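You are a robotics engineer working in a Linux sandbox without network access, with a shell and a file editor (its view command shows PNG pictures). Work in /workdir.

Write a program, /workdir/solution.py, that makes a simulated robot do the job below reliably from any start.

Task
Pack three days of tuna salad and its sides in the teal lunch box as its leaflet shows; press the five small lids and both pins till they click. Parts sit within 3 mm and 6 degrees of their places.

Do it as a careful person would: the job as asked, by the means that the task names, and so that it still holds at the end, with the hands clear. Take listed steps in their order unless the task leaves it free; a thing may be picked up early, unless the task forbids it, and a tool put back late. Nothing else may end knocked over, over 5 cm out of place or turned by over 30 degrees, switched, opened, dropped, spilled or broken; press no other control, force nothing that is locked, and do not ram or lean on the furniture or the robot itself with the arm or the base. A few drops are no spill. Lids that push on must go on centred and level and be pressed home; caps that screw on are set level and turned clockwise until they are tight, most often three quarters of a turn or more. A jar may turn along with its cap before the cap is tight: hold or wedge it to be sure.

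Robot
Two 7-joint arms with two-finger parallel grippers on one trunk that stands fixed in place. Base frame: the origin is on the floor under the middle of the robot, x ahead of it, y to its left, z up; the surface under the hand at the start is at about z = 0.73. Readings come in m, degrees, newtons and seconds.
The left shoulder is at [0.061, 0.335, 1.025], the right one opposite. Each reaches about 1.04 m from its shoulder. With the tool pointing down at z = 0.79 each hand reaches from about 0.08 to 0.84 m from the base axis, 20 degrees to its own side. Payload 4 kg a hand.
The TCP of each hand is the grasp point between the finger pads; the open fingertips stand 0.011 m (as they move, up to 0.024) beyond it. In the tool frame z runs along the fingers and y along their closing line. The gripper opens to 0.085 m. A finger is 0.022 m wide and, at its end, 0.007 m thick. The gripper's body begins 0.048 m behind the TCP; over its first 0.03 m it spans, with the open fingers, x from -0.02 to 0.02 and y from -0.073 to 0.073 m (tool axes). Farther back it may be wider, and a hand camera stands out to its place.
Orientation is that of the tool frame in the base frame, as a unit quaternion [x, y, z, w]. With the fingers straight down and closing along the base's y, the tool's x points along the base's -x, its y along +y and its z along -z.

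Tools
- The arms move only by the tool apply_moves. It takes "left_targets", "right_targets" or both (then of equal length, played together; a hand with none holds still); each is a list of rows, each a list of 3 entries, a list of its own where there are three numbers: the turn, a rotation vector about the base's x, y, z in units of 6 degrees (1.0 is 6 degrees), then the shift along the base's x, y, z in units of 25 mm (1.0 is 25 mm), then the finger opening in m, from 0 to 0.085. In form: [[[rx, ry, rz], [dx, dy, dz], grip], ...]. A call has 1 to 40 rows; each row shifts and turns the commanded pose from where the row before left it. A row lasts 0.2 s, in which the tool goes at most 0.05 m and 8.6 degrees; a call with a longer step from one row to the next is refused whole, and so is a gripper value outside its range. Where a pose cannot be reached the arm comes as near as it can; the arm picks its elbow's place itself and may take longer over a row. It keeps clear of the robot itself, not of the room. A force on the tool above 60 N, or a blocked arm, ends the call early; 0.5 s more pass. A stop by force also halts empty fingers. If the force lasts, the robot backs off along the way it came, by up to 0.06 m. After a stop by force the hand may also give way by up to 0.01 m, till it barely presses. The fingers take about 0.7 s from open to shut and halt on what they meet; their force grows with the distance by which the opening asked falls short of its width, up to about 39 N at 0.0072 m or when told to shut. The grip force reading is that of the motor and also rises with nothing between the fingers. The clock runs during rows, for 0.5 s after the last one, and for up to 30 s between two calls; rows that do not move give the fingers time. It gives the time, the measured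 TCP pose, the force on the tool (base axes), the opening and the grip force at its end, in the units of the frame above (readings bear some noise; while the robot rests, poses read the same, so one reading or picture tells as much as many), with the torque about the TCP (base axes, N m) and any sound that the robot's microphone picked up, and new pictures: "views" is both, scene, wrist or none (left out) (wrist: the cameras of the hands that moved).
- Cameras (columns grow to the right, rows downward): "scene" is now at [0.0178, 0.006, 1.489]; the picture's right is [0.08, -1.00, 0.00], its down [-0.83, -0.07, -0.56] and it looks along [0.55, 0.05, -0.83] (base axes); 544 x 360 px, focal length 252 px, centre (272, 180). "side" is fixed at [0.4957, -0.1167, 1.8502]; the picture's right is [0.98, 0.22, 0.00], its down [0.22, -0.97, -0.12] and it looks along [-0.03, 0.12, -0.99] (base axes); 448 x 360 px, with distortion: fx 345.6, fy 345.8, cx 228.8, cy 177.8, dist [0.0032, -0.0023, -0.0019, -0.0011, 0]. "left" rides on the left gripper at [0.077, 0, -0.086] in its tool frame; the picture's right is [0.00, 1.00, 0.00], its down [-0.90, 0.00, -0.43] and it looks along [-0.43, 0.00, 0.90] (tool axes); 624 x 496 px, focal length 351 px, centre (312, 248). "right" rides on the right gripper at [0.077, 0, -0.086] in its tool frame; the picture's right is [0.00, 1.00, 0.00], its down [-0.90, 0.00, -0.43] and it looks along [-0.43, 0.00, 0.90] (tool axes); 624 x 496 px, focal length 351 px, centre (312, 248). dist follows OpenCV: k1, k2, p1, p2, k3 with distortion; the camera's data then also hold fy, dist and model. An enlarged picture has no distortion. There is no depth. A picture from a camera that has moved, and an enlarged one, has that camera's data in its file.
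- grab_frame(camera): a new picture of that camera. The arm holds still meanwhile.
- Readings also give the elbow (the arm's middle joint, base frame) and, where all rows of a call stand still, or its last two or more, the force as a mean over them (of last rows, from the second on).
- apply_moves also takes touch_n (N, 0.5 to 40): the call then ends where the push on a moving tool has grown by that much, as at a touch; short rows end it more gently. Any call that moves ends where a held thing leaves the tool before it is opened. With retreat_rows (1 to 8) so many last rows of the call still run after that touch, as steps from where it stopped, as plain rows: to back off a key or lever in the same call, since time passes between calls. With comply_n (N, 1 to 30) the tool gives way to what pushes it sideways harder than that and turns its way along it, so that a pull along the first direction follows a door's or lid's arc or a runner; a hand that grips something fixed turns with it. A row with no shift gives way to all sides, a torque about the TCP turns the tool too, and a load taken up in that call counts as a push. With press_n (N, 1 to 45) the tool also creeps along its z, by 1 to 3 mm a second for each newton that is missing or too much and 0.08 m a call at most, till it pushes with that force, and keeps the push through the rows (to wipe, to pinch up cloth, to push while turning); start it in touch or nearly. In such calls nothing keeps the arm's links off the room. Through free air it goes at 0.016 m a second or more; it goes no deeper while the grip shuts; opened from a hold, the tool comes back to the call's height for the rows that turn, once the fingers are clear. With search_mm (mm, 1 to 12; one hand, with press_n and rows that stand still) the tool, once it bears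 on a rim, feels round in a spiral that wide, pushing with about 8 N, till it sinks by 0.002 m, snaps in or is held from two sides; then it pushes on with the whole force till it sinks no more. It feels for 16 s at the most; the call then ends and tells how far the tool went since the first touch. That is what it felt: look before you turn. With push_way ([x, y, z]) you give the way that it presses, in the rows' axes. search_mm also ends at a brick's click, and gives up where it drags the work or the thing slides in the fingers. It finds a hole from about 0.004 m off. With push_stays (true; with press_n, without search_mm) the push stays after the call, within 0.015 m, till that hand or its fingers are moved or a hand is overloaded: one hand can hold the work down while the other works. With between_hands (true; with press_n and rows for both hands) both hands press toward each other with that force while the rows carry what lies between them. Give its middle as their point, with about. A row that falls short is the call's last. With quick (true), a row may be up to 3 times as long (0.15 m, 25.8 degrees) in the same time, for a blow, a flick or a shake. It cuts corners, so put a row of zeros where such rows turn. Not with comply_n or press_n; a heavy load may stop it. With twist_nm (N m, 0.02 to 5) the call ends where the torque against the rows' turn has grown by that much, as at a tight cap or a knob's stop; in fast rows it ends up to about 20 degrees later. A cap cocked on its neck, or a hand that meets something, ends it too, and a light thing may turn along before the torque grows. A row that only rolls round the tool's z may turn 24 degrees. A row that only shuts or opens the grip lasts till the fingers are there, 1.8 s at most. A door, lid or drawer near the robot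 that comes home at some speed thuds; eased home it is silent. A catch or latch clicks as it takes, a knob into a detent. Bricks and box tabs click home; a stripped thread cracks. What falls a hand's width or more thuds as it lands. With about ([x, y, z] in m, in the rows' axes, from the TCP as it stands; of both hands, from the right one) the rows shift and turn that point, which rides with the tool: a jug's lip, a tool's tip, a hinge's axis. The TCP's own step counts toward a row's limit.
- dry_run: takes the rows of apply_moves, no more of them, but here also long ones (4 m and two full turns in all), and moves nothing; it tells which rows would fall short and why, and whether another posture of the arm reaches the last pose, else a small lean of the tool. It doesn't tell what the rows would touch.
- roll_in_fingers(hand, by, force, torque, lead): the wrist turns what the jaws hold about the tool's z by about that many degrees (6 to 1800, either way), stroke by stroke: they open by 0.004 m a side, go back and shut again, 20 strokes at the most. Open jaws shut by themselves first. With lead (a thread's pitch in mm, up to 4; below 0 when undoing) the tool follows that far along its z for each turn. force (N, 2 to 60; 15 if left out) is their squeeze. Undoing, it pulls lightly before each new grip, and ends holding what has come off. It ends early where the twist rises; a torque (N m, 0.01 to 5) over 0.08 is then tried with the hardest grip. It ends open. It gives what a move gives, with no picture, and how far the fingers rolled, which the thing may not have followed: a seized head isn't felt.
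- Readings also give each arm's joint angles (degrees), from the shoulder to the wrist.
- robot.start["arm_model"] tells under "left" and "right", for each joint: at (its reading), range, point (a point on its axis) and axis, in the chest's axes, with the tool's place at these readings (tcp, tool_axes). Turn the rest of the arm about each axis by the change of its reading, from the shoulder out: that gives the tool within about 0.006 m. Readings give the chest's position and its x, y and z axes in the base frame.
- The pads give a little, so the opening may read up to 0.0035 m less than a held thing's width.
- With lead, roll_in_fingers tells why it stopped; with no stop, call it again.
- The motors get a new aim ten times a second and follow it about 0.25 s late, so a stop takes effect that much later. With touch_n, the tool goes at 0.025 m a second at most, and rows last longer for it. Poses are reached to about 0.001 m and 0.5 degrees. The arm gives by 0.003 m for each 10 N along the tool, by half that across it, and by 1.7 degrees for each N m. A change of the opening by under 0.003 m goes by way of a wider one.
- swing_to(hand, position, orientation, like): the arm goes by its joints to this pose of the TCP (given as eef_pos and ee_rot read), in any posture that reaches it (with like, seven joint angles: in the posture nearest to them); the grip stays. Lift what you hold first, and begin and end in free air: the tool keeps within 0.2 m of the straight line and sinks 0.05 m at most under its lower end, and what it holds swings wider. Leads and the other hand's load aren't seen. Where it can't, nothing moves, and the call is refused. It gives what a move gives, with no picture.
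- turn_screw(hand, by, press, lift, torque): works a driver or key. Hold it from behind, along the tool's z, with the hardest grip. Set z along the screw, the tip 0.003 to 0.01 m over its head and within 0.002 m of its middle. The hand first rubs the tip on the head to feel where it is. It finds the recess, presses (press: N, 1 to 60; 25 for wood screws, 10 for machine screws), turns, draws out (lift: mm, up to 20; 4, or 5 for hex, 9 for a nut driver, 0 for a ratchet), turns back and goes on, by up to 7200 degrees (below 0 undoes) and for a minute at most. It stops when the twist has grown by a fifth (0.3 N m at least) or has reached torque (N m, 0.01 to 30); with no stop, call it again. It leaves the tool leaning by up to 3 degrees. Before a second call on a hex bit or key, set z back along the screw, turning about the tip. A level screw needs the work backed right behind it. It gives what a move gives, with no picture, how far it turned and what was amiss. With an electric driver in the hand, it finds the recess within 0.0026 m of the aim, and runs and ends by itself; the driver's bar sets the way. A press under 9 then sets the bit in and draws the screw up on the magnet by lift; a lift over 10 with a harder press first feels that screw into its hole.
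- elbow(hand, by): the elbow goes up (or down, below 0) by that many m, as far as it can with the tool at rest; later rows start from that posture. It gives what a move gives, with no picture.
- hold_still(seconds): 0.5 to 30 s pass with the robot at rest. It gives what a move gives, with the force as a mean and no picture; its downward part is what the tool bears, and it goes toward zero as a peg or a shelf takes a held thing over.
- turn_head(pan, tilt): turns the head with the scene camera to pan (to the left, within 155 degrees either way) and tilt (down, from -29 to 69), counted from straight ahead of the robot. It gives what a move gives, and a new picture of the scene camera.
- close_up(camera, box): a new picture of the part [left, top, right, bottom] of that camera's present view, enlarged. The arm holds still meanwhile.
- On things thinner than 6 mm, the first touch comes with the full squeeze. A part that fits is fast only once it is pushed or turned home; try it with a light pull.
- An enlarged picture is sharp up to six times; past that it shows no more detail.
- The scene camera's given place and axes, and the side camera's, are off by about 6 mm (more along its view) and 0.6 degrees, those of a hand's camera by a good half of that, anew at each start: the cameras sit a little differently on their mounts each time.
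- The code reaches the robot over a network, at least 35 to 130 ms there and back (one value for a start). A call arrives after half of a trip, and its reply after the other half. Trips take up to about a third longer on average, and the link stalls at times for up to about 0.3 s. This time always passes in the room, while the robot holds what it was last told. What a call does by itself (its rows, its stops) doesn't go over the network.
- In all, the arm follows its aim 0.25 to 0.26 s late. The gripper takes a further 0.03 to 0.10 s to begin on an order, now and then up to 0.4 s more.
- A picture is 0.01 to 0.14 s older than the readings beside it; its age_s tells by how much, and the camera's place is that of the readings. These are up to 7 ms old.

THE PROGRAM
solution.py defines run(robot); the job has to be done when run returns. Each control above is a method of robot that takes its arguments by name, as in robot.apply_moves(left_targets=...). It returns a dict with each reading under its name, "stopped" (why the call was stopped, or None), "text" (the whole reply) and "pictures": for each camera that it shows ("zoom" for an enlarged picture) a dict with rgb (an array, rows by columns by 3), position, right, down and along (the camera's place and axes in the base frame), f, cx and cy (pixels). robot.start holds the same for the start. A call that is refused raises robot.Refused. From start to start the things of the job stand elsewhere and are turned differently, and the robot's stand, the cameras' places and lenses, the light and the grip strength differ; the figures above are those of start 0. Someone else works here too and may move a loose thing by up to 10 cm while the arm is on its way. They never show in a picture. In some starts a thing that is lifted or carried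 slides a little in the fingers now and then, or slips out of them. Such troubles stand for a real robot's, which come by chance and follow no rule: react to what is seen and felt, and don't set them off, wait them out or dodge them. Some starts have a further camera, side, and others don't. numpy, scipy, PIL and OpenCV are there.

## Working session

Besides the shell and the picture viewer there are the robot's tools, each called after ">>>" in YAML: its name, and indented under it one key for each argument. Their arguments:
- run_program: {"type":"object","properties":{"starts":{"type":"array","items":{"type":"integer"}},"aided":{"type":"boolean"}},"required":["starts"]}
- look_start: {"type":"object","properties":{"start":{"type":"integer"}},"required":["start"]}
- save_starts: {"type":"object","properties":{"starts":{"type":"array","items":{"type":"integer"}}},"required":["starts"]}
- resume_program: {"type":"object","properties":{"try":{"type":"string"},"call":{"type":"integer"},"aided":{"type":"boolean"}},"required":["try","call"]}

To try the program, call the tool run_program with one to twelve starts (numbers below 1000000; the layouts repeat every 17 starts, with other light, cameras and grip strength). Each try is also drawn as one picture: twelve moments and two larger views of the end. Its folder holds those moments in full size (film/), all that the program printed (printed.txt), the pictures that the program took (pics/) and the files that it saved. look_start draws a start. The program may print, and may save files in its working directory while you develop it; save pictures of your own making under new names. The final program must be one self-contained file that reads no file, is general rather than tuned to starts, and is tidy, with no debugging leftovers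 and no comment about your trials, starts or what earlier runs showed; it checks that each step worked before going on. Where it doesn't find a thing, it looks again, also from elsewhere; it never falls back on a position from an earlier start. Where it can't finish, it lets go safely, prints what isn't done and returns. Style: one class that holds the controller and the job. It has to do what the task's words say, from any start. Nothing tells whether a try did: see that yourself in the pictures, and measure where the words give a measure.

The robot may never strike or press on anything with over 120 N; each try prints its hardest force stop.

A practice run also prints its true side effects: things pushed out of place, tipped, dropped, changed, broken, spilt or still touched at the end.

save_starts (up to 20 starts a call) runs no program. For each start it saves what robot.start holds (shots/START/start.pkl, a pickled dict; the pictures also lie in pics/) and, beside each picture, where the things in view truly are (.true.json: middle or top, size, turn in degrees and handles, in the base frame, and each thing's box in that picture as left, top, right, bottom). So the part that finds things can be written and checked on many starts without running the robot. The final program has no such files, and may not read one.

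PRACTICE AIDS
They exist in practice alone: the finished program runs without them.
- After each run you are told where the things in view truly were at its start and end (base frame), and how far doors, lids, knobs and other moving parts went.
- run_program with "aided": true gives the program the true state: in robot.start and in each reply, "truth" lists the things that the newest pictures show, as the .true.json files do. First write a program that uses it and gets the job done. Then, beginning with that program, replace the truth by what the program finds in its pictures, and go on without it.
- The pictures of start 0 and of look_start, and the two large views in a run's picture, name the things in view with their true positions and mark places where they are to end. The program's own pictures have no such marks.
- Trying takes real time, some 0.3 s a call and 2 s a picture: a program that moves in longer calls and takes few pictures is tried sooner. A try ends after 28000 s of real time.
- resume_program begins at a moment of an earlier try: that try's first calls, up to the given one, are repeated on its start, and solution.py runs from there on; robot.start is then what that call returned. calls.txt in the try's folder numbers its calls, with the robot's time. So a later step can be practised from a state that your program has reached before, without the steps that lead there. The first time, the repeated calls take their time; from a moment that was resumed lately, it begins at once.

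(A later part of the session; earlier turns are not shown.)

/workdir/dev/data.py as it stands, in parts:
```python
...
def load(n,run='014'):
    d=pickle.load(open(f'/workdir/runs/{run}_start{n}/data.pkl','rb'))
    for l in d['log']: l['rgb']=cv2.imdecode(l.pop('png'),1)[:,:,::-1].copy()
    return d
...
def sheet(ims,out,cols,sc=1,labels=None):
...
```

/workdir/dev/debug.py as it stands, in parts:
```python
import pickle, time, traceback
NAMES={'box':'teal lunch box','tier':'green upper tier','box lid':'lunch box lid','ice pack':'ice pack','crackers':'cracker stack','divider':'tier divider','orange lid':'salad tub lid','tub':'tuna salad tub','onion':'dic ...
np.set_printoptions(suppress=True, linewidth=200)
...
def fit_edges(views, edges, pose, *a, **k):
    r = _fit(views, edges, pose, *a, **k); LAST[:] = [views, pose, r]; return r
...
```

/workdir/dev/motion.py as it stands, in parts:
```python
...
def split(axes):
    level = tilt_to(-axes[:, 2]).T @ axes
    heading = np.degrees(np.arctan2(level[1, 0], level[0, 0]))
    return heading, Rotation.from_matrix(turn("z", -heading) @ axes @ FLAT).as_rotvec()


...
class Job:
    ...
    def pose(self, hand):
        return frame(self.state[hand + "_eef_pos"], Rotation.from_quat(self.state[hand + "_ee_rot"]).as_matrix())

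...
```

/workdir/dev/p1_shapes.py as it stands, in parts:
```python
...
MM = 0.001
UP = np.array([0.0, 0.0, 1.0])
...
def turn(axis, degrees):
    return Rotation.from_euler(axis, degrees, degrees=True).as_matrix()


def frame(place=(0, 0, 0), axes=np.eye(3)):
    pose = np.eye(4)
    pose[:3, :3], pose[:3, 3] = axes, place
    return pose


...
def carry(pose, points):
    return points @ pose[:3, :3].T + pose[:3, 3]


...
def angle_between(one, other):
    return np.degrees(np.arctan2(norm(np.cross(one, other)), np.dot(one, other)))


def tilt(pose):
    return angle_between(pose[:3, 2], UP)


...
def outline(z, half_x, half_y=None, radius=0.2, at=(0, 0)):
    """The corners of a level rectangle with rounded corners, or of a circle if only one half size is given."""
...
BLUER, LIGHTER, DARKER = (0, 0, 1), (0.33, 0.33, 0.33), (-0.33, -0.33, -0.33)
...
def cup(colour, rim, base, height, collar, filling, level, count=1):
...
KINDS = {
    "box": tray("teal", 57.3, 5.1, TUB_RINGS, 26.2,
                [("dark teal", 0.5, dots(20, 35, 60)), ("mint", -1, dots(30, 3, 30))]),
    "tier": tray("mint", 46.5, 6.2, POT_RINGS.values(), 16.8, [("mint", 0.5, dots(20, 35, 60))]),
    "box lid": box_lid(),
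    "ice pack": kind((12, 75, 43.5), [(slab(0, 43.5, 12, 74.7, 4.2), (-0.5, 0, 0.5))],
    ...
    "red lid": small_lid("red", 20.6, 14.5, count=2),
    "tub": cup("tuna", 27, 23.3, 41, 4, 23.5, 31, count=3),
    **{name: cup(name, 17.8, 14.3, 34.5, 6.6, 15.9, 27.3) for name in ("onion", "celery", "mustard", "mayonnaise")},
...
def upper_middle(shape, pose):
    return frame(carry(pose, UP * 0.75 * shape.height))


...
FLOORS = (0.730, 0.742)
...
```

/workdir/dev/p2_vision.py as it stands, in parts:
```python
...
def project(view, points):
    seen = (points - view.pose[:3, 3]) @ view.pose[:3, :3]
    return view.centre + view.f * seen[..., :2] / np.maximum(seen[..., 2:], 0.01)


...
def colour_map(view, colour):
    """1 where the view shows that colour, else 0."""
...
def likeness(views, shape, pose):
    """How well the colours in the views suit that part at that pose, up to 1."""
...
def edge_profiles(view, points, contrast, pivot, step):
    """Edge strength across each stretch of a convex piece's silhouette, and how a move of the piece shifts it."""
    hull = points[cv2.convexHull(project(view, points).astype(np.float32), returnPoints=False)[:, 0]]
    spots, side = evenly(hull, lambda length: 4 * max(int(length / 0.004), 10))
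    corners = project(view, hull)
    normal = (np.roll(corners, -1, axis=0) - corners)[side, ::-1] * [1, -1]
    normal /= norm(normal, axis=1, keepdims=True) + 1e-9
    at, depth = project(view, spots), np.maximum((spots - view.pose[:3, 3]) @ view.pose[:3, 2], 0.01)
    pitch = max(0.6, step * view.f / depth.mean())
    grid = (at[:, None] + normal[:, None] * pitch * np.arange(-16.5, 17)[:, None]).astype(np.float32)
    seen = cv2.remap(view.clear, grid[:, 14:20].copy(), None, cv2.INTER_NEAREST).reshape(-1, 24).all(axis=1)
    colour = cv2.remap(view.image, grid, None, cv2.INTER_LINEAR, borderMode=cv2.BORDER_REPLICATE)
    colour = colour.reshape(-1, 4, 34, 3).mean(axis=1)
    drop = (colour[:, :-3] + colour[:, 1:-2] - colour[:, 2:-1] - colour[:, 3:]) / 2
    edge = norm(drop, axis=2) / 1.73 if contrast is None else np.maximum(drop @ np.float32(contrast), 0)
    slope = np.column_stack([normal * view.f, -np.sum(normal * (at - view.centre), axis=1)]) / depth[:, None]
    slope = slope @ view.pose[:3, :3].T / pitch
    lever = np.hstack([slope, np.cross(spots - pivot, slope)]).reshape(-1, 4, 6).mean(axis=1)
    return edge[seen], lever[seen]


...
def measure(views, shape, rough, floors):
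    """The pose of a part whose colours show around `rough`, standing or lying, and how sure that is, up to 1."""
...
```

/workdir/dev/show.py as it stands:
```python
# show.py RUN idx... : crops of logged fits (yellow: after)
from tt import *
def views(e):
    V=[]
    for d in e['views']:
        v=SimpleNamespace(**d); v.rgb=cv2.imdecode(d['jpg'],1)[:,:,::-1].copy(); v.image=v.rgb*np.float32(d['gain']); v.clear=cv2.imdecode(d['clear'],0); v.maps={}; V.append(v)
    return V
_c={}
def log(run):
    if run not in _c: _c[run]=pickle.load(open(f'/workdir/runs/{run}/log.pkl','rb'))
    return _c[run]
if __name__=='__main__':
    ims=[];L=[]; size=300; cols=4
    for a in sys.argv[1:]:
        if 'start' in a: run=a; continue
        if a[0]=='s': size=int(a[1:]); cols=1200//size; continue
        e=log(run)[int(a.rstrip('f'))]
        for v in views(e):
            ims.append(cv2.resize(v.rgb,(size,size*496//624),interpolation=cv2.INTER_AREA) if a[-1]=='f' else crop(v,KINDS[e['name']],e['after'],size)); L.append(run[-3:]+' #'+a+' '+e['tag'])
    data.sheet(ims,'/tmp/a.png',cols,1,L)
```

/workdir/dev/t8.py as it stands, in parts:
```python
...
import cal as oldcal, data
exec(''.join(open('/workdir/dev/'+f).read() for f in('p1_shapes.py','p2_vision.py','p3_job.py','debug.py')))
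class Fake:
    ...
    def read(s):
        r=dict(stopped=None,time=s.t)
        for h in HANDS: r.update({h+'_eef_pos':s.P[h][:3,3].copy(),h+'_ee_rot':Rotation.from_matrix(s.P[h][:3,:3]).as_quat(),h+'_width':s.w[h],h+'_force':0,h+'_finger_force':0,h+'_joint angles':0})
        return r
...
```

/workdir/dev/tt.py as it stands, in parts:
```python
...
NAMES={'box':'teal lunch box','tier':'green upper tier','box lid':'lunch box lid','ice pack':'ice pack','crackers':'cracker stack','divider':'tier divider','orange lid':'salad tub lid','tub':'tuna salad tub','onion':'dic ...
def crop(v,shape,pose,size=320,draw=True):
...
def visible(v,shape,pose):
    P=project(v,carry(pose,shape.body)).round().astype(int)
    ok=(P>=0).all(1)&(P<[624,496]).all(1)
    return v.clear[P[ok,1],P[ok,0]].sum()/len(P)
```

View /tmp/a.png

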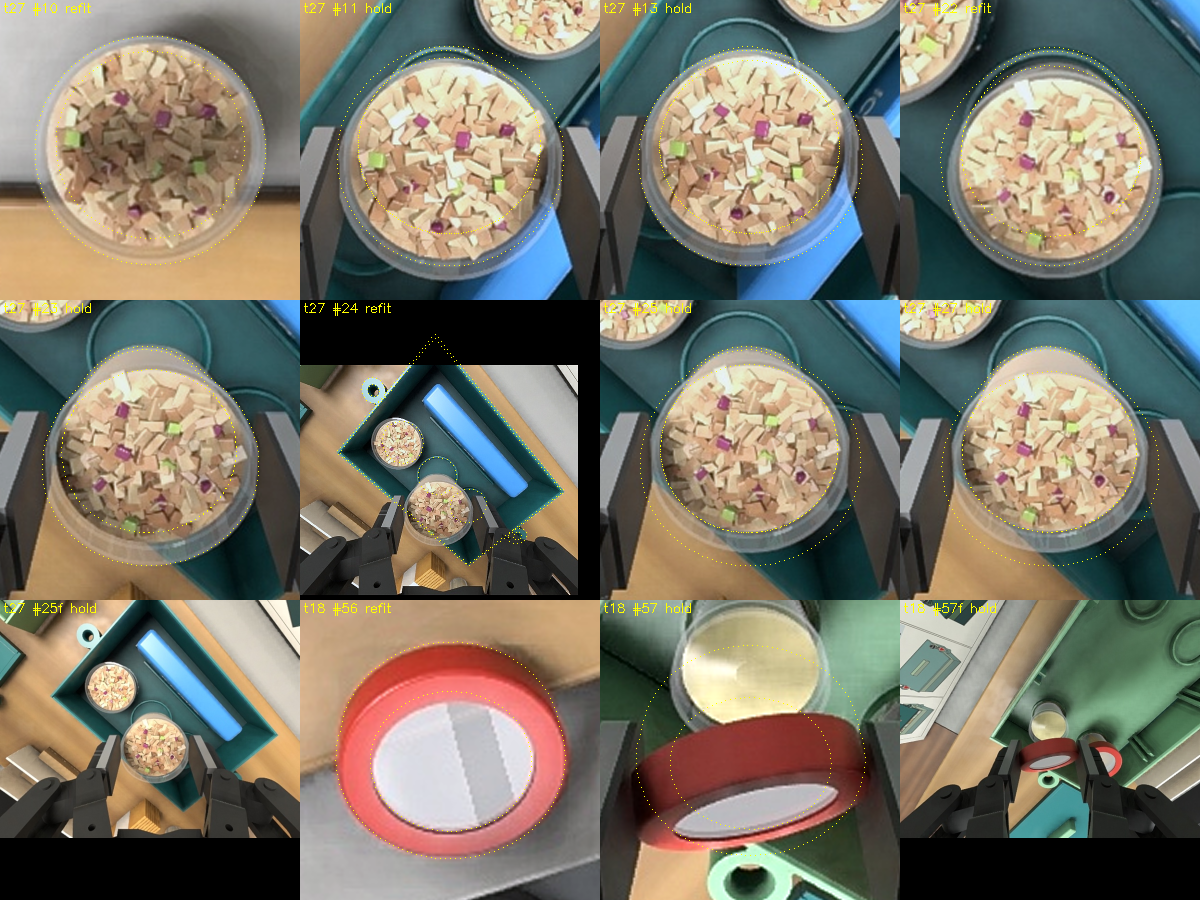

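```bash
cd /workdir/dev; cat > t9.py <<'EOF'
from show import *
import glob
runs=[r.split('/')[-2] for r in sorted(glob.glob('/workdir/runs/016_start*/log.pkl'))]
def truth_of(e,shape):
    c=carry(e['after'],UP*shape.height/2)
    T=[np.array(q['centre']) for q in e['truth'] if q['name']==NAMES.get(e['name'])]
    if not T: return None
    t=min(T,key=lambda t:norm(t-c)); return t if norm(t-c)<0.015 else None
if __name__=='__main__':
    ims=[];L=[]
    for r in runs:
        for i,e in enumerate(log(r)):
            if e['tag'] in('hold','refit') and e['name']=='tub':
                t=truth_of(e,KINDS['tub'])
                if t is None: continue
                v=views(e)[0]; print(r,i,e['tag'],'%.2f'%e['sure'],np.round((carry(e['after'],UP*.0205)-t)*1000,1),'view angle %.0f'%angle_between(v.pose[:3,3]-carry(e['after'],UP*.04),e['after'][:3,2]))
    print([q for q in e['truth'] if 'tub' in q['name']][:1])
EOF
python3 t9.py | awk 'NR%3==0' | head -50; python3 - <<'EOF'
import sys; sys.path.insert(0,'/workdir/dev')
from show import *
ims=[crop(views(log(r)[i])[0],KINDS['tub'],log(r)[i]['after'],600,False) for r,i in (('016_start18',21),('016_start27',7),('016_start27',6),('016_start23',9))]
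data.sheet(ims,'/tmp/a.png',2,1,['']*4)
EOF
```

```text
016_start18 9 refit 0.64 [-0.2  0.6  1.1] view angle 12
016_start18 13 hold 0.68 [-0.1  0.2 -0.6] view angle 42
016_start18 19 refit 0.70 [-0.2 -0.7  0.8] view angle 33
016_start18 23 refit 0.71 [-0.1  0.6  0.8] view angle 30
016_start18 37 refit 0.90 [-0.  -0.2  0.8] view angle 21
016_start22 9 refit 0.57 [ 0.5 -0.8  1.5] view angle 18
016_start22 13 refit 0.64 [-0.3 -0.3  1.5] view angle 27
016_start22 17 refit 0.65 [-0.5 -0.3  1.4] view angle 27
016_start22 20 refit 0.63 [-0.2 -0.   0.5] view angle 30
016_start22 24 refit 0.62 [ 0.1 -0.2  0.9] view angle 28
016_start22 28 refit 0.55 [0.5 2.4 3.5] view angle 14
016_start22 31 refit 0.65 [0.2 0.4 0.7] view angle 9
016_start22 36 refit 0.36 [1.8 3.2 2.6] view angle 12
016_start22 40 hold 0.51 [ 0.8 -5.9 -3.8] view angle 1
016_start22 44 refit 0.65 [ 0.4 -3.8 -0. ] view angle 9
016_start22 47 hold 0.45 [-2.4 -5.9 -1.9] view angle 2
016_start23 6 refit 0.71 [ 0.3 -0.4  0.7] view angle 30
016_start23 10 refit 0.72 [-0.2  0.1  0.5] view angle 21
016_start23 15 refit 0.72 [-0.1  0.5  1.1] view angle 21
016_start23 19 refit 0.75 [-0.4 -0.   0.5] view angle 31
016_start23 33 refit 0.83 [ 0.4 -0.5  0.5] view angle 19
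016_start25 10 refit 0.60 [-0.5  0.7  0.7] view angle 19
016_start25 14 refit 0.73 [-0.2 -0.5  0.9] view angle 29
016_start25 19 refit 0.00 [ 0.6 -1.5 -1.4] view angle 55
016_start25 25 refit 0.00 [-0.3 -0.4  0.4] view angle 45
016_start27 6 refit 0.76 [ 0.2 -0.2  0.6] view angle 30
016_start27 10 refit 0.62 [-1.  -0.2 -0.5] view angle 9
016_start27 15 refit 0.60 [0.  5.  1.3] view angle 13
016_start27 18 refit 0.78 [ 0.6 -0.3  1.9] view angle 16
016_start27 21 refit 0.58 [2.5 4.7 2.6] view angle 19
016_start27 25 hold 0.61 [1.6 2.  9.3] view angle 23
016_start27 31 hold 0.62 [1.8 2.  8.8] view angle 33
016_start27 37 hold 0.63 [2.7 2.7 9.6] view angle 35
016_start27 43 hold 0.61 [3.  2.5 8.7] view angle 34
016_start27 48 hold 0.60 [2.3 2.1 8.9] view angle 33
016_start27 53 refit 0.78 [ 4.6 -0.6 -0.1] view angle 22
```

View /tmp/a.png

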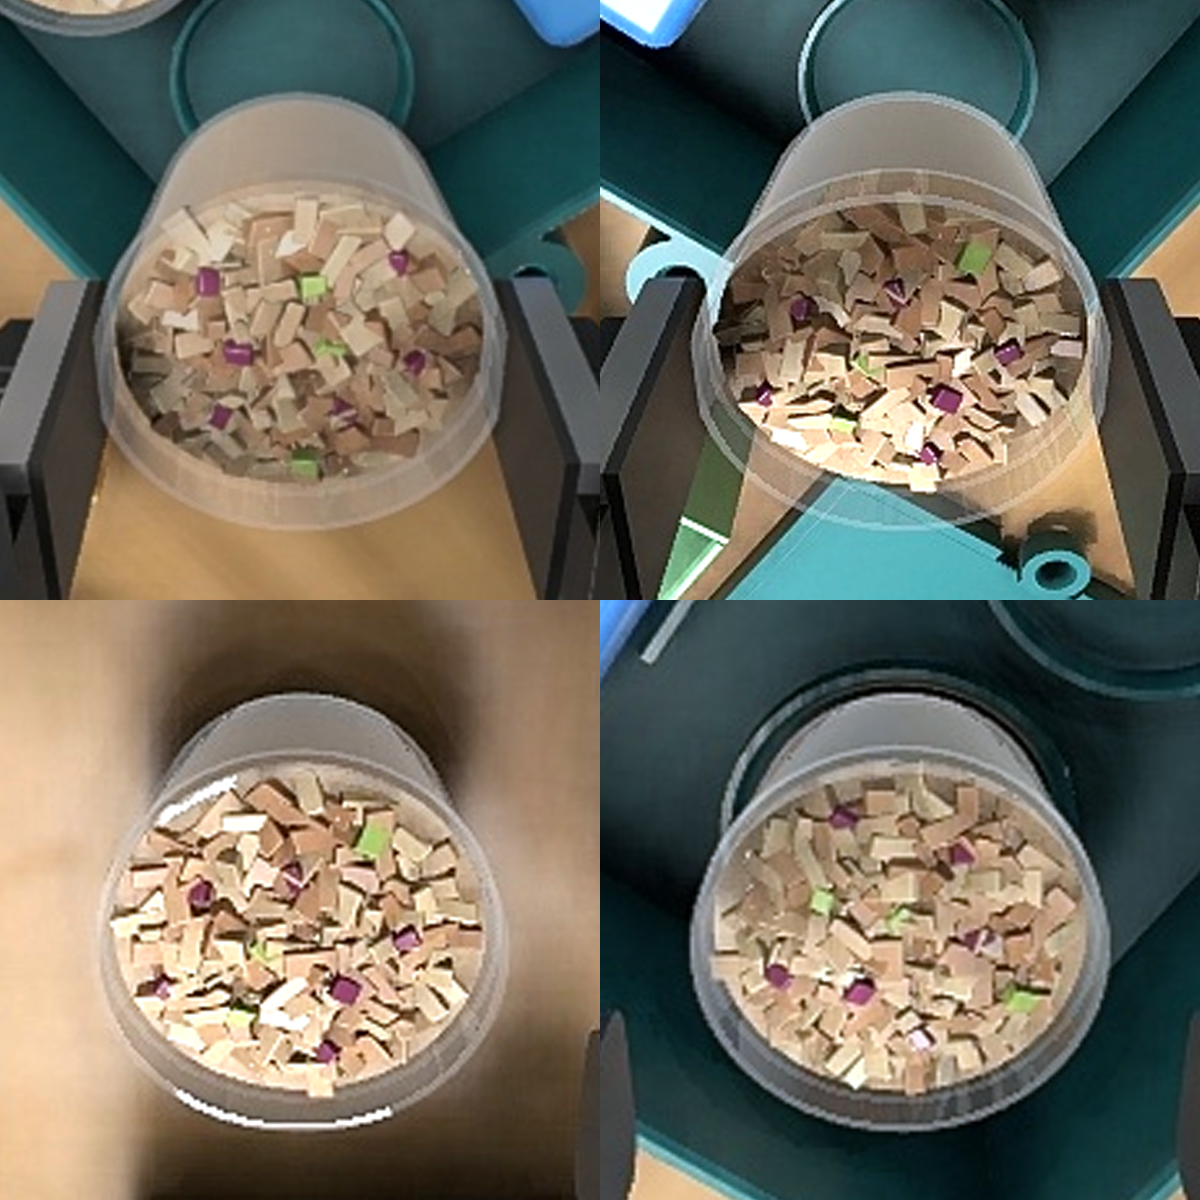

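```bash
cd /workdir/dev; cat > t10.py <<'EOF'
from t9 import *
name=sys.argv[1]; shape=KINDS[name]; H=shape.height*1000; R=shape.radius*1000
rs=np.arange(R-8,R+2.01,.1); zs=np.arange(-3,H+3.01,.25)
acc=np.zeros((3,2,len(zs),len(rs)-4)); cnt=np.zeros((3,1,1,1)); n=0
for r in runs:
    for i,e in enumerate(log(r)):
        if e['tag'] in('hold','refit') and (e['name']==name or name=='onion' and e['name']=='celery' or name=='mustard' and e['name']=='mayonnaise'):
            t=truth_of(e,shape)
            if t is None: continue
            v=views(e)[0]; pose=e['after'].copy(); d=t-carry(pose,UP*shape.height/2)
            if norm(d)>0.0012 or e['sure']<0.6 or e['sure']>0.82 and name=='tub' or tilt(pose)>3: continue
            pose[:3,:3]=np.eye(3); pose[:3,3]=t-UP*shape.height/2; pose[:2,3]-=d[:2]*0.5
            to=v.pose[:3,3]-t; a0=np.arctan2(to[1],to[0]); n+=1
            for k,arcs in enumerate(([-30,0,30],[150,180,210],[90,-90])):
                for a in arcs:
                    ang=a0+np.radians(a+np.linspace(-15,15,15))
                    P=np.stack(np.broadcast_arrays(rs[None,:,None]*np.cos(ang),rs[None,:,None]*np.sin(ang),zs[:,None,None]),-1)*MM
                    at=project(v,carry(pose,P)).astype(np.float32).reshape(len(zs),-1,2)
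                    C=cv2.remap(v.image,at,None,cv2.INTER_CUBIC).reshape(len(zs),len(rs),15,3).mean(2)
                    D=C[:,:-4]-C[:,4:]
                    f=lambda x:x/np.sqrt(x*x+25)
                    acc[k,0]+=f(D.mean(-1)); acc[k,1]+=f((D[...,0]-D[...,2])); cnt[k]+=1
print(n); acc/=cnt
ims=[]
for c in range(2):
    row=[]
    for k in range(3):
        im=np.clip(128+acc[k,c][::-1]*160,0,255).astype(np.uint8); im=cv2.cvtColor(cv2.resize(im,None,fx=4,fy=3,interpolation=cv2.INTER_NEAREST),cv2.COLOR_GRAY2RGB)
        for rr in range(int(R-7),int(R+2)):
            x=int((rr-rs[2])/.1*4+2); im[::4,x]=(255,0,0); cv2.putText(im,str(rr),(x+1,12),0,.35,(255,255,0))
        for z in range(0,int(H)+3,5):
            y=int((zs[-1]-z)/.25*3+1); im[y,::4]=(255,0,0); cv2.putText(im,str(z),(1,y-1),0,.35,(255,255,0))
        row.append(im)
    ims.append(np.hstack(row))
cv2.imwrite('/tmp/a.png',np.vstack(ims)[:,:,::-1])
EOF
python3 t10.py tub
```

```text
33
```

View /tmp/a.png

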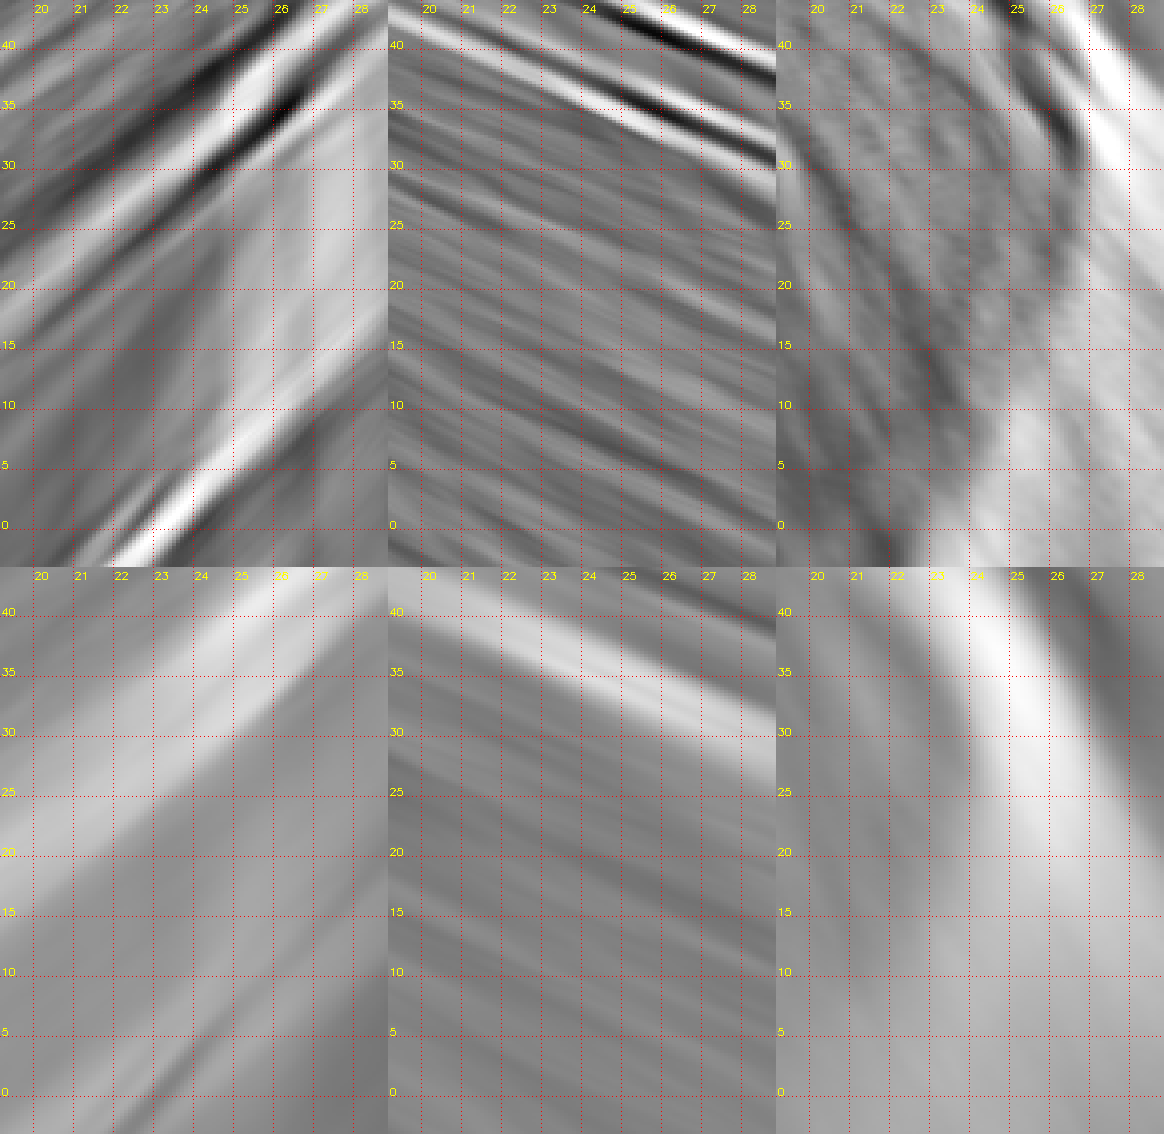

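```bash
cd /workdir/dev; python3 t10.py onion; cp /tmp/a.png /tmp/b.png; python3 t10.py mustard; python3 -c "
import cv2,numpy as np
a=cv2.imread('/tmp/a.png');b=cv2.imread('/tmp/b.png');h=a.shape[0]//2
cv2.imwrite('/tmp/a.png',np.vstack([a[:h//2],a[h-60:h],a[h:h+h//2],b[:h//2],b[h:h+h//2]]))"
```

```text
12
21
```

View /tmp/a.png

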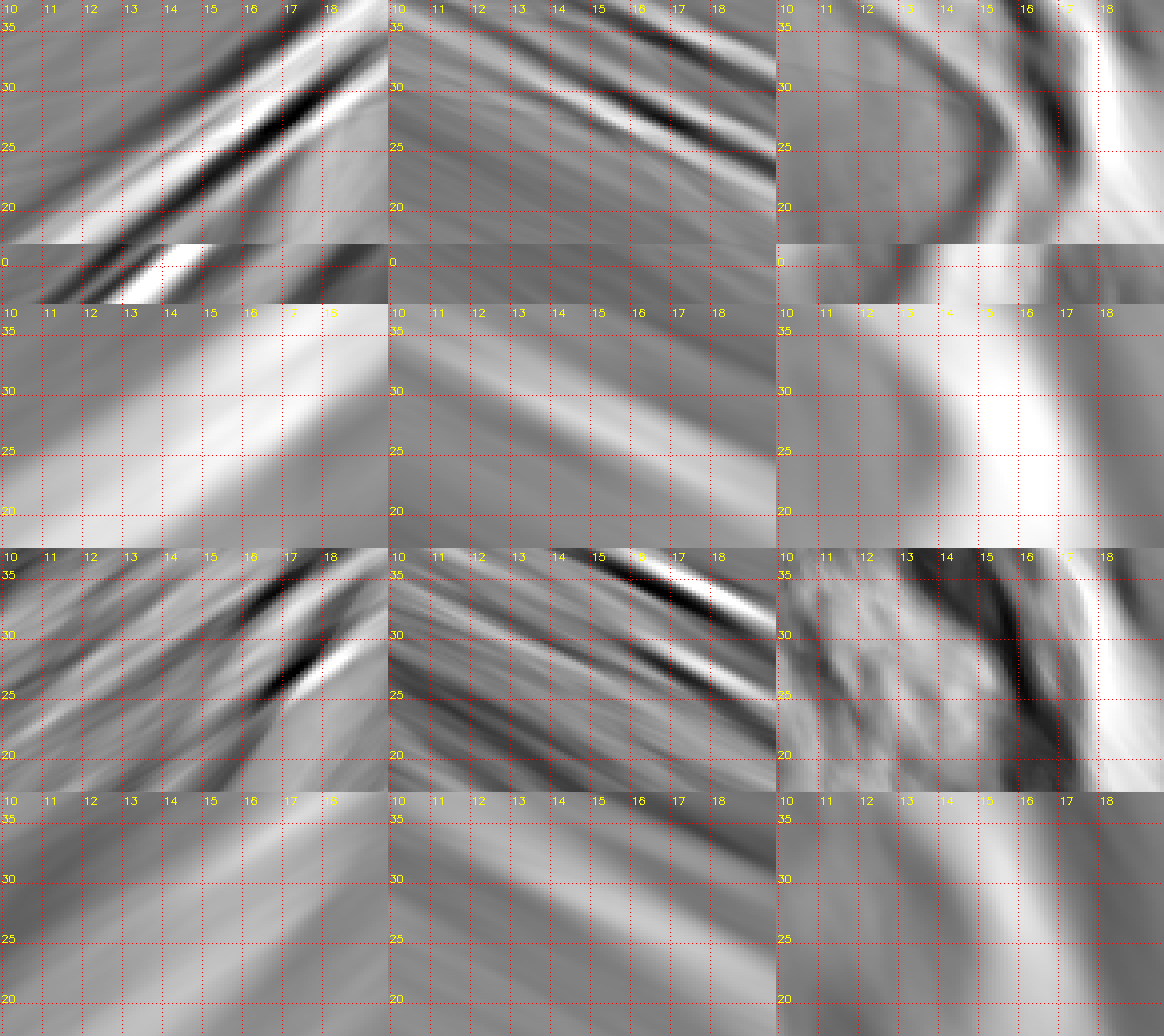

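```bash
cd /workdir/dev; cat > t11.py <<'EOF'
from t9 import *
import os
def cases():
    C=[]
    for r in runs:
        last=None
        for i,e in enumerate(log(r)):
            if e['tag'] in('hold','refit') and e['name'] in('tub','onion','celery','mustard','mayonnaise') and e['sure']>0.3:
                shape=KINDS[e['name']]; t=truth_of(e,shape)
                if t is None or (e['tag']=='refit' and e['sure']>0.82 and e['name']=='tub' and t[2]>0.76 and t[1]>0): continue
                if e['tag']=='refit' and any(q['name']=='salad tub lid' and norm(np.subtract(q['centre'],t))<0.03 for q in e['truth']): continue
                V=views(e); pose=e['before'].copy()
                if tilt(pose)<12 or e['tag']=='hold': pose[:3,:3]=np.eye(3)
                if e['tag']=='hold' and tilt(e['before'])>8: continue
                pose[:3,3]+=t-carry(pose,UP*shape.height/2)
                if visible(V[0],shape,pose)<0.5: continue
                C.append((r,i,e['tag'],e['name'],V,pose))
    return C
WARM=(0.5,0,-0.5)
def cupv(v,rim,base,height,collar,filling,level,wall):
    shell = np.vstack([outline(height, rim), outline(height - collar, rim), outline(0, base)])
    content = np.vstack([outline(level, filling), outline(1, base - 0.9)])
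    E={'s':(shell,BLUER),'S':(shell,None),'f':(outline(level,filling),None),'F':(outline(level,filling),WARM),'c':(content,None),'C':(content,WARM),'o':(outline(height,rim),BLUER),'i':(outline(height,rim-wall),(0,0,-1)),'k':(outline(height-collar,rim),BLUER)}
    return [E[c] for c in v]
def model(v,name):
    if v=='old': return KINDS[name].edges
    return cupv(v,26.9,23.3,41,6.5,25.2,33.3,1.4) if name=='tub' else cupv(v,17.75,14.2,34.4,6.5,15.9,27.3,1.25)
def bench(v,C,fit=None):
    rng=np.random.default_rng(1); R={}
    for r,i,tag,name,V,true in C:
        shape=KINDS[name]; E=model(v,name)
        for k in range(2):
            if tag=='hold':
                T=V[0].tool; start=T@frame((rng.normal()*.001,0,-rng.uniform(0,.009)*k),turn('y',rng.normal()*2))@inv(T)@true
                fits=[fit_edges(V,E,T@frame((0,0,z))@inv(T)@start,(2,.3,2,1,3,.5),T) for z in(0,.005,.01)]
                pose,sure=max(fits,key=lambda f:f[1])
            else:
                start=frame(rng.normal(size=3)*[.002,.002,.0005])@true
                pose,sure=fit_edges(V,E,start,(3,3,1,1.5,1.5,0),upper_middle(shape,start))
            d=(carry(pose,UP*shape.height/2)-carry(true,UP*shape.height/2))*1000
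            R.setdefault((name=='tub',tag),[]).append([norm(d[:2]),d[2],sure,angle_between(pose[:3,2],true[:3,2]),i])
    s=''
    for key in sorted(R):
        a=np.array(R[key]); s+=' | %s %s xy %.2f/%.2f bad %d z %+.1f±%.1f t %.1f sure %.2f/%.2f'%('tub' if key[0] else 'pot',key[1][0],np.median(a[:,0]),np.percentile(a[:,0],90),((a[:,0]>1.5)|(abs(a[:,1])>2.5)).sum(),np.median(a[:,1]),a[:,1].std(),np.median(a[:,3]),np.median(a[:,2]),np.percentile(a[:,2],5))
    print('%-7s'%v,s,flush=True); return R
if __name__=='__main__':
    C=cases(); print(len(C),[(k,sum((c[3]=='tub')==k[0] and c[2]==k[1] for c in C)) for k in((0,'hold'),(0,'refit'),(1,'hold'),(1,'refit'))])
    for v in sys.argv[1:]:
        t=time.time(); bench(v,C)
    print(time.time()-t)
EOF
python3 t11.py old sfc sFc sFC sFoi sfcoi sFCoi sFCoik
```

```text
122 [((0, 'hold'), 8), ((0, 'refit'), 21), ((1, 'hold'), 40), ((1, 'refit'), 53)]
old      | pot h xy 0.55/0.77 bad 0 z -0.2±0.4 t 0.9 sure 0.82/0.67 | pot r xy 0.50/0.84 bad 0 z +0.3±0.4 t 0.6 sure 0.83/0.76 | tub h xy 0.75/3.39 bad 27 z +0.0±3.7 t 1.3 sure 0.63/0.54 | tub r xy 0.62/3.81 bad 30 z +0.5±0.7 t 0.7 sure 0.66/0.58
sfc      | pot h xy 0.49/0.70 bad 0 z +0.0±0.4 t 0.8 sure 0.82/0.68 | pot r xy 0.58/0.87 bad 0 z +0.5±0.5 t 0.4 sure 0.83/0.74 | tub h xy 0.57/1.06 bad 6 z +0.2±0.7 t 1.6 sure 0.81/0.61 | tub r xy 0.46/1.48 bad 9 z +0.6±0.4 t 0.6 sure 0.86/0.77
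sFc      | pot h xy 0.42/0.66 bad 0 z +0.1±0.2 t 0.8 sure 0.69/0.59 | pot r xy 0.58/0.89 bad 0 z +0.5±0.4 t 0.3 sure 0.75/0.61 | tub h xy 0.58/0.99 bad 6 z +0.2±1.0 t 1.2 sure 0.67/0.50 | tub r xy 0.46/1.51 bad 14 z +0.6±0.5 t 0.6 sure 0.75/0.65
sFC      | pot h xy 0.53/0.70 bad 0 z -0.2±0.2 t 0.9 sure 0.54/0.38 | pot r xy 0.55/0.86 bad 0 z +0.5±0.4 t 0.4 sure 0.61/0.39 | tub h xy 0.67/1.38 bad 9 z +0.2±1.0 t 1.2 sure 0.52/0.38 | tub r xy 0.55/1.56 bad 15 z +0.7±0.6 t 0.8 sure 0.64/0.45
sFoi     | pot h xy 0.45/0.73 bad 0 z +0.3±0.4 t 1.0 sure 0.68/0.63 | pot r xy 0.71/1.06 bad 2 z +1.0±0.5 t 0.6 sure 0.75/0.66 | tub h xy 0.63/1.48 bad 8 z +0.2±1.3 t 0.9 sure 0.69/0.51 | tub r xy 0.49/2.11 bad 16 z +0.9±0.7 t 0.6 sure 0.73/0.61
sfcoi    | pot h xy 0.52/0.67 bad 0 z +0.2±0.3 t 1.1 sure 0.80/0.69 | pot r xy 0.64/1.01 bad 0 z +0.8±0.4 t 0.7 sure 0.81/0.72 | tub h xy 0.58/1.13 bad 7 z +0.2±1.3 t 1.1 sure 0.78/0.55 | tub r xy 0.42/1.40 bad 9 z +0.7±0.5 t 0.7 sure 0.80/0.70
sFCoi    | pot h xy 0.41/0.74 bad 0 z +0.1±0.3 t 1.3 sure 0.60/0.50 | pot r xy 0.68/0.99 bad 2 z +0.9±0.4 t 0.6 sure 0.65/0.52 | tub h xy 0.67/1.33 bad 7 z +0.4±1.3 t 1.0 sure 0.59/0.44 | tub r xy 0.56/1.44 bad 10 z +0.9±0.8 t 0.7 sure 0.66/0.53
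sFCoik   | pot h xy 0.40/0.78 bad 0 z +0.1±0.3 t 1.3 sure 0.59/0.51 | pot r xy 0.77/1.04 bad 2 z +1.1±0.4 t 0.7 sure 0.66/0.55 | tub h xy 0.64/1.10 bad 6 z +0.4±1.2 t 1.0 sure 0.61/0.45 | tub r xy 0.57/1.43 bad 11 z +1.0±0.7 t 0.4 sure 0.68/0.54
16.963469743728638
```

```bash
cd /workdir/dev; cat > t12.py <<'EOF'
from t11 import *
import t11,tt,show,t9
C=cases()
src=open('p2_vision.py').read()
def variant(k,n=4,length=0.004):
    s=src.replace("""    colour = colour.reshape(-1, 4, 34, 3).mean(axis=1)
    drop = (colour[:, :-3] + colour[:, 1:-2] - colour[:, 2:-1] - colour[:, 3:]) / 2
    edge = norm(drop, axis=2) / 1.73 if contrast is None else np.maximum(drop @ np.float32(contrast), 0)
""","""    drop = ((colour[:, :-3] + colour[:, 1:-2] - colour[:, 2:-1] - colour[:, 3:]) / 2).reshape(-1, 4, 31, 3)
    mean=drop.mean(axis=1); dev=np.sqrt(np.mean((drop-mean[:,None])**2,axis=(1,3)))
    edge = np.maximum((norm(mean, axis=2) / 1.73 if contrast is None else mean @ np.float32(contrast))-%f*dev, 0)
"""%k).replace("4 * max(int(length / 0.004), 10)","%d * max(int(length / %f), 10)"%(n,length)).replace("reshape(-1, 24)","reshape(-1, %d)"%(6*n)).replace("reshape(-1, 4,","reshape(-1, %d,"%n)
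    g=dict(vars(tt)); exec(s,g); t11.fit_edges=g['fit_edges']
R=bench('sfc',C)
for key in R:
    for a in R[key]:
        if a[0]>1.5 or abs(a[1])>2.5: print(key,np.round(a,2))
for k,n,l in ((0.5,4,.004),(1,4,.004),(0,6,.007),(0.5,6,.007),(1,6,.007)):
    variant(k,n,l); print(k,n,l); bench('sfc',C); bench('sfcoi',C)
EOF
python3 t12.py
```

```text
sfc      | pot h xy 0.49/0.70 bad 0 z +0.0±0.4 t 0.8 sure 0.82/0.68 | pot r xy 0.58/0.87 bad 0 z +0.5±0.5 t 0.4 sure 0.83/0.74 | tub h xy 0.57/1.06 bad 6 z +0.2±0.7 t 1.6 sure 0.81/0.61 | tub r xy 0.46/1.48 bad 9 z +0.6±0.4 t 0.6 sure 0.86/0.77
(True, 'refit') [ 3.68 -0.26  0.41  0.91 36.  ]
(True, 'refit') [ 3.78 -0.61  0.42  0.89 36.  ]
(True, 'refit') [ 1.99  0.79  0.77  4.12 43.  ]
(True, 'refit') [ 1.8   0.72  0.6   3.58 46.  ]
(True, 'refit') [ 1.78  0.62  0.61  3.63 46.  ]
(True, 'refit') [ 5.    0.54  0.9   4.   53.  ]
(True, 'refit') [ 4.36 -0.54  0.89  3.77 53.  ]
(True, 'refit') [ 2.97 -0.53  0.9   3.76 54.  ]
(True, 'refit') [ 3.57  0.48  0.9   3.74 54.  ]
(True, 'hold') [ 3.8  -2.51  0.64  4.39 33.  ]
(True, 'hold') [ 3.28 -2.66  0.62  2.43 33.  ]
(True, 'hold') [ 1.1   2.66  0.75  2.5  40.  ]
(True, 'hold') [ 4.03 -0.75  0.61  1.52 41.  ]
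(True, 'hold') [ 2.62  2.85  0.59  1.8  48.  ]
(True, 'hold') [ 2.16 -0.19  0.6   4.24 48.  ]
0.5 4 0.004
sfc      | pot h xy 0.56/0.77 bad 0 z -0.0±0.4 t 0.7 sure 0.80/0.62 | pot r xy 0.57/0.89 bad 0 z +0.5±0.5 t 0.4 sure 0.81/0.71 | tub h xy 0.58/1.06 bad 7 z +0.3±1.5 t 1.6 sure 0.79/0.58 | tub r xy 0.45/1.47 bad 9 z +0.6±0.4 t 0.6 sure 0.84/0.74
sfcoi    | pot h xy 0.50/0.70 bad 0 z +0.2±0.3 t 1.1 sure 0.78/0.64 | pot r xy 0.65/1.04 bad 0 z +0.9±0.4 t 0.7 sure 0.78/0.68 | tub h xy 0.58/1.00 bad 8 z +0.2±1.2 t 1.1 sure 0.76/0.54 | tub r xy 0.43/1.36 bad 8 z +0.7±0.5 t 0.6 sure 0.78/0.68
1 4 0.004
sfc      | pot h xy 0.52/0.75 bad 0 z +0.0±0.3 t 0.9 sure 0.74/0.55 | pot r xy 0.57/0.92 bad 0 z +0.6±0.5 t 0.4 sure 0.77/0.66 | tub h xy 0.58/1.03 bad 8 z +0.3±1.4 t 1.5 sure 0.76/0.57 | tub r xy 0.44/1.47 bad 9 z +0.6±0.4 t 0.6 sure 0.82/0.72
sfcoi    | pot h xy 0.53/0.68 bad 0 z +0.2±0.3 t 1.1 sure 0.72/0.58 | pot r xy 0.67/0.95 bad 0 z +0.9±0.4 t 0.7 sure 0.74/0.63 | tub h xy 0.57/1.09 bad 9 z +0.2±0.9 t 1.1 sure 0.72/0.53 | tub r xy 0.43/1.36 bad 10 z +0.8±0.5 t 0.7 sure 0.76/0.66
0 6 0.007
sfc      | pot h xy 0.56/0.69 bad 0 z -0.1±0.3 t 0.9 sure 0.83/0.69 | pot r xy 0.54/0.90 bad 0 z +0.5±0.5 t 0.5 sure 0.85/0.74 | tub h xy 0.61/1.11 bad 8 z +0.3±1.3 t 1.7 sure 0.80/0.59 | tub r xy 0.45/1.56 bad 14 z +0.5±0.4 t 0.6 sure 0.86/0.76
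sfcoi    | pot h xy 0.48/0.67 bad 0 z +0.3±0.2 t 1.0 sure 0.83/0.69 | pot r xy 0.61/0.95 bad 0 z +0.8±0.5 t 0.8 sure 0.82/0.73 | tub h xy 0.57/1.92 bad 10 z +0.2±1.4 t 1.1 sure 0.78/0.53 | tub r xy 0.42/2.61 bad 16 z +0.7±0.4 t 0.6 sure 0.81/0.69
0.5 6 0.007
sfc      | pot h xy 0.51/0.75 bad 0 z +0.1±0.3 t 0.8 sure 0.77/0.60 | pot r xy 0.54/0.88 bad 0 z +0.5±0.5 t 0.4 sure 0.81/0.68 | tub h xy 0.58/1.70 bad 10 z +0.3±1.5 t 1.5 sure 0.76/0.55 | tub r xy 0.47/1.54 bad 14 z +0.5±0.4 t 0.6 sure 0.84/0.73
sfcoi    | pot h xy 0.49/0.68 bad 0 z +0.1±0.2 t 1.1 sure 0.76/0.62 | pot r xy 0.61/0.95 bad 0 z +0.7±0.5 t 0.7 sure 0.77/0.66 | tub h xy 0.59/1.64 bad 10 z +0.2±1.4 t 1.2 sure 0.74/0.51 | tub r xy 0.44/2.54 bad 16 z +0.7±0.4 t 0.6 sure 0.78/0.67
1 6 0.007
sfc      | pot h xy 0.44/0.76 bad 0 z +0.1±0.3 t 0.6 sure 0.68/0.50 | pot r xy 0.55/1.01 bad 0 z +0.4±0.5 t 0.4 sure 0.72/0.60 | tub h xy 0.59/1.22 bad 9 z +0.2±1.5 t 1.5 sure 0.70/0.52 | tub r xy 0.45/1.55 bad 15 z +0.6±0.4 t 0.6 sure 0.80/0.70
sfcoi    | pot h xy 0.48/0.68 bad 0 z +0.2±0.3 t 1.0 sure 0.66/0.54 | pot r xy 0.62/0.92 bad 0 z +0.7±0.5 t 0.7 sure 0.71/0.59 | tub h xy 0.59/1.35 bad 8 z +0.2±1.1 t 1.2 sure 0.68/0.49 | tub r xy 0.44/2.47 bad 16 z +0.8±0.4 t 0.6 sure 0.74/0.64
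```

```bash
cd /workdir/dev; python3 - <<'EOF'
import re
s=open('p1_shapes.py').read()
s=s.replace('cup("tuna", 27, 23.3, 41, 4, 23.5, 31, count=3)','cup("tuna", 26.9, 23.3, 41, 6.5, 25.2, 33.3, count=3)')
open('p1_shapes.py','w').write(s)
EOF
cat > t13.py <<'EOF'
from t9 import *
ims=[];L=[]
for r in runs:
    e=log(r)[0]; V=views(e); shape=KINDS['mayonnaise']
    t=[q for q in e['truth'] if q['name']=='mayonnaise pot']
    T=re.search(r'mayonnaise pot middle (\[.*?\])',open('/workdir/runs/%s/../%s/result.txt'%(r,r)).read()) if 0 else None
    n=int(r.split('start')[1])%17
    import json
    tr=[q for f in glob.glob('/workdir/shots/%d/pics/*.true.json'%n) for q in (lambda j:j if isinstance(j,list) else j.get('things',[]))(json.load(open(f))) if q['name']=='mayonnaise pot']
    c=np.array(tr[0]['centre']); pose=frame(c-UP*shape.height/2)
    vals=[]
    for v in V:
        if visible(v,shape,pose)>0.9:
            colour_map(v,'mayonnaise'); P=project(v,carry(pose,shape.marks[0][2])).round().astype(int)
            vals.append(np.median(v.maps['hsv'][P[:,1],P[:,0]].astype(float),axis=0))
            if r[-2:] in('17','19','18') and sum(l[:2]==r[-2:] for l in L)<6: ims.append(crop(v,shape,pose,200,False)); L.append(r[-2:])
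    vals=np.array(vals); print(r,np.round(c,3),len(vals),'like %.2f'%likeness(V,shape,pose),'sure %.2f'%measure(V,shape,pose,FLOORS)[1],'gain',np.round(V[0].gain,2),np.round(V[-1].gain,2)); print('   H',np.round(vals[:,0]),'S',np.round(vals[:,1],2),'V',np.round(vals[:,2],2))
data.sheet(ims,'/tmp/a.png',6,1,L)
EOF
python3 t13.py
```

```text
016_start17 [ 0.583 -0.08   0.759] 8 like 0.12 sure 0.82 gain [0.91 0.95 0.98] [0.81 1.03 1.19]
   H [ 63. 188. 191. 185. 139. 187. 179. 109.] S [0.2  0.06 0.12 0.18 0.07 0.17 0.06 0.07] V [0.92 0.96 0.91 0.98 0.86 0.96 0.79 0.82]
016_start18 [ 0.431 -0.133  0.759] 6 like 0.53 sure 0.78 gain [1.14 1.12 1.16] [0.96 0.95 0.99]
   H [39. 36. 51. 46. 46. 45.] S [0.04 0.03 0.18 0.05 0.05 0.07] V [0.94 0.94 0.91 0.83 0.9  0.89]
016_start19 [ 0.593 -0.378  0.747] 4 like 0.14 sure 0.78 gain [1.01 1.08 1.18] [0.9  0.97 1.07]
   H [125. 128.  90.  94.] S [0.09 0.07 0.11 0.1 ] V [0.95 0.97 0.92 0.94]
016_start21 [ 0.675 -0.077  0.759] 6 like 0.95 sure 0.80 gain [1.26 1.26 1.26] [1.07 1.07 1.07]
   H [54. 56. 55. 57. 55. 56.] S [0.25 0.22 0.12 0.12 0.17 0.15] V [1.11 1.15 1.   1.   0.96 0.97]
016_start22 [ 0.441 -0.209  0.759] 6 like 0.74 sure 0.74 gain [1.28 1.22 1.19] [0.96 0.94 0.94]
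   H [40. 43. 48. 48. 46. 49.] S [0.08 0.09 0.13 0.14 0.1  0.15] V [0.96 0.96 0.96 0.9  0.96 0.96]
016_start23 [ 0.454 -0.062  0.759] 6 like 0.34 sure 0.85 gain [1.01 1.03 1.1 ] [0.85 0.84 0.88]
   H [ 55. 259.  55. 260. 258.  48.] S [0.22 0.04 0.17 0.04 0.05 0.06] V [1.01 0.87 0.85 0.88 0.88 0.85]
016_start25 [ 0.526 -0.075  0.759] 7 like 0.81 sure 0.76 gain [1.14 1.21 1.27] [1.02 1.03 1.07]
   H [55. 74. 64. 59. 68. 67. 67.] S [0.24 0.21 0.14 0.17 0.11 0.15 0.15] V [1.12 1.2  1.02 0.96 1.03 1.03 1.03]
016_start27 [0.366 0.078 0.759] 4 like 0.55 sure 0.81 gain [1.39 1.43 1.5 ] [0.92 0.95 1.  ]
   H [52. 53. 88. 82.] S [0.26 0.25 0.07 0.1 ] V [1.18 1.18 0.95 0.95]
```

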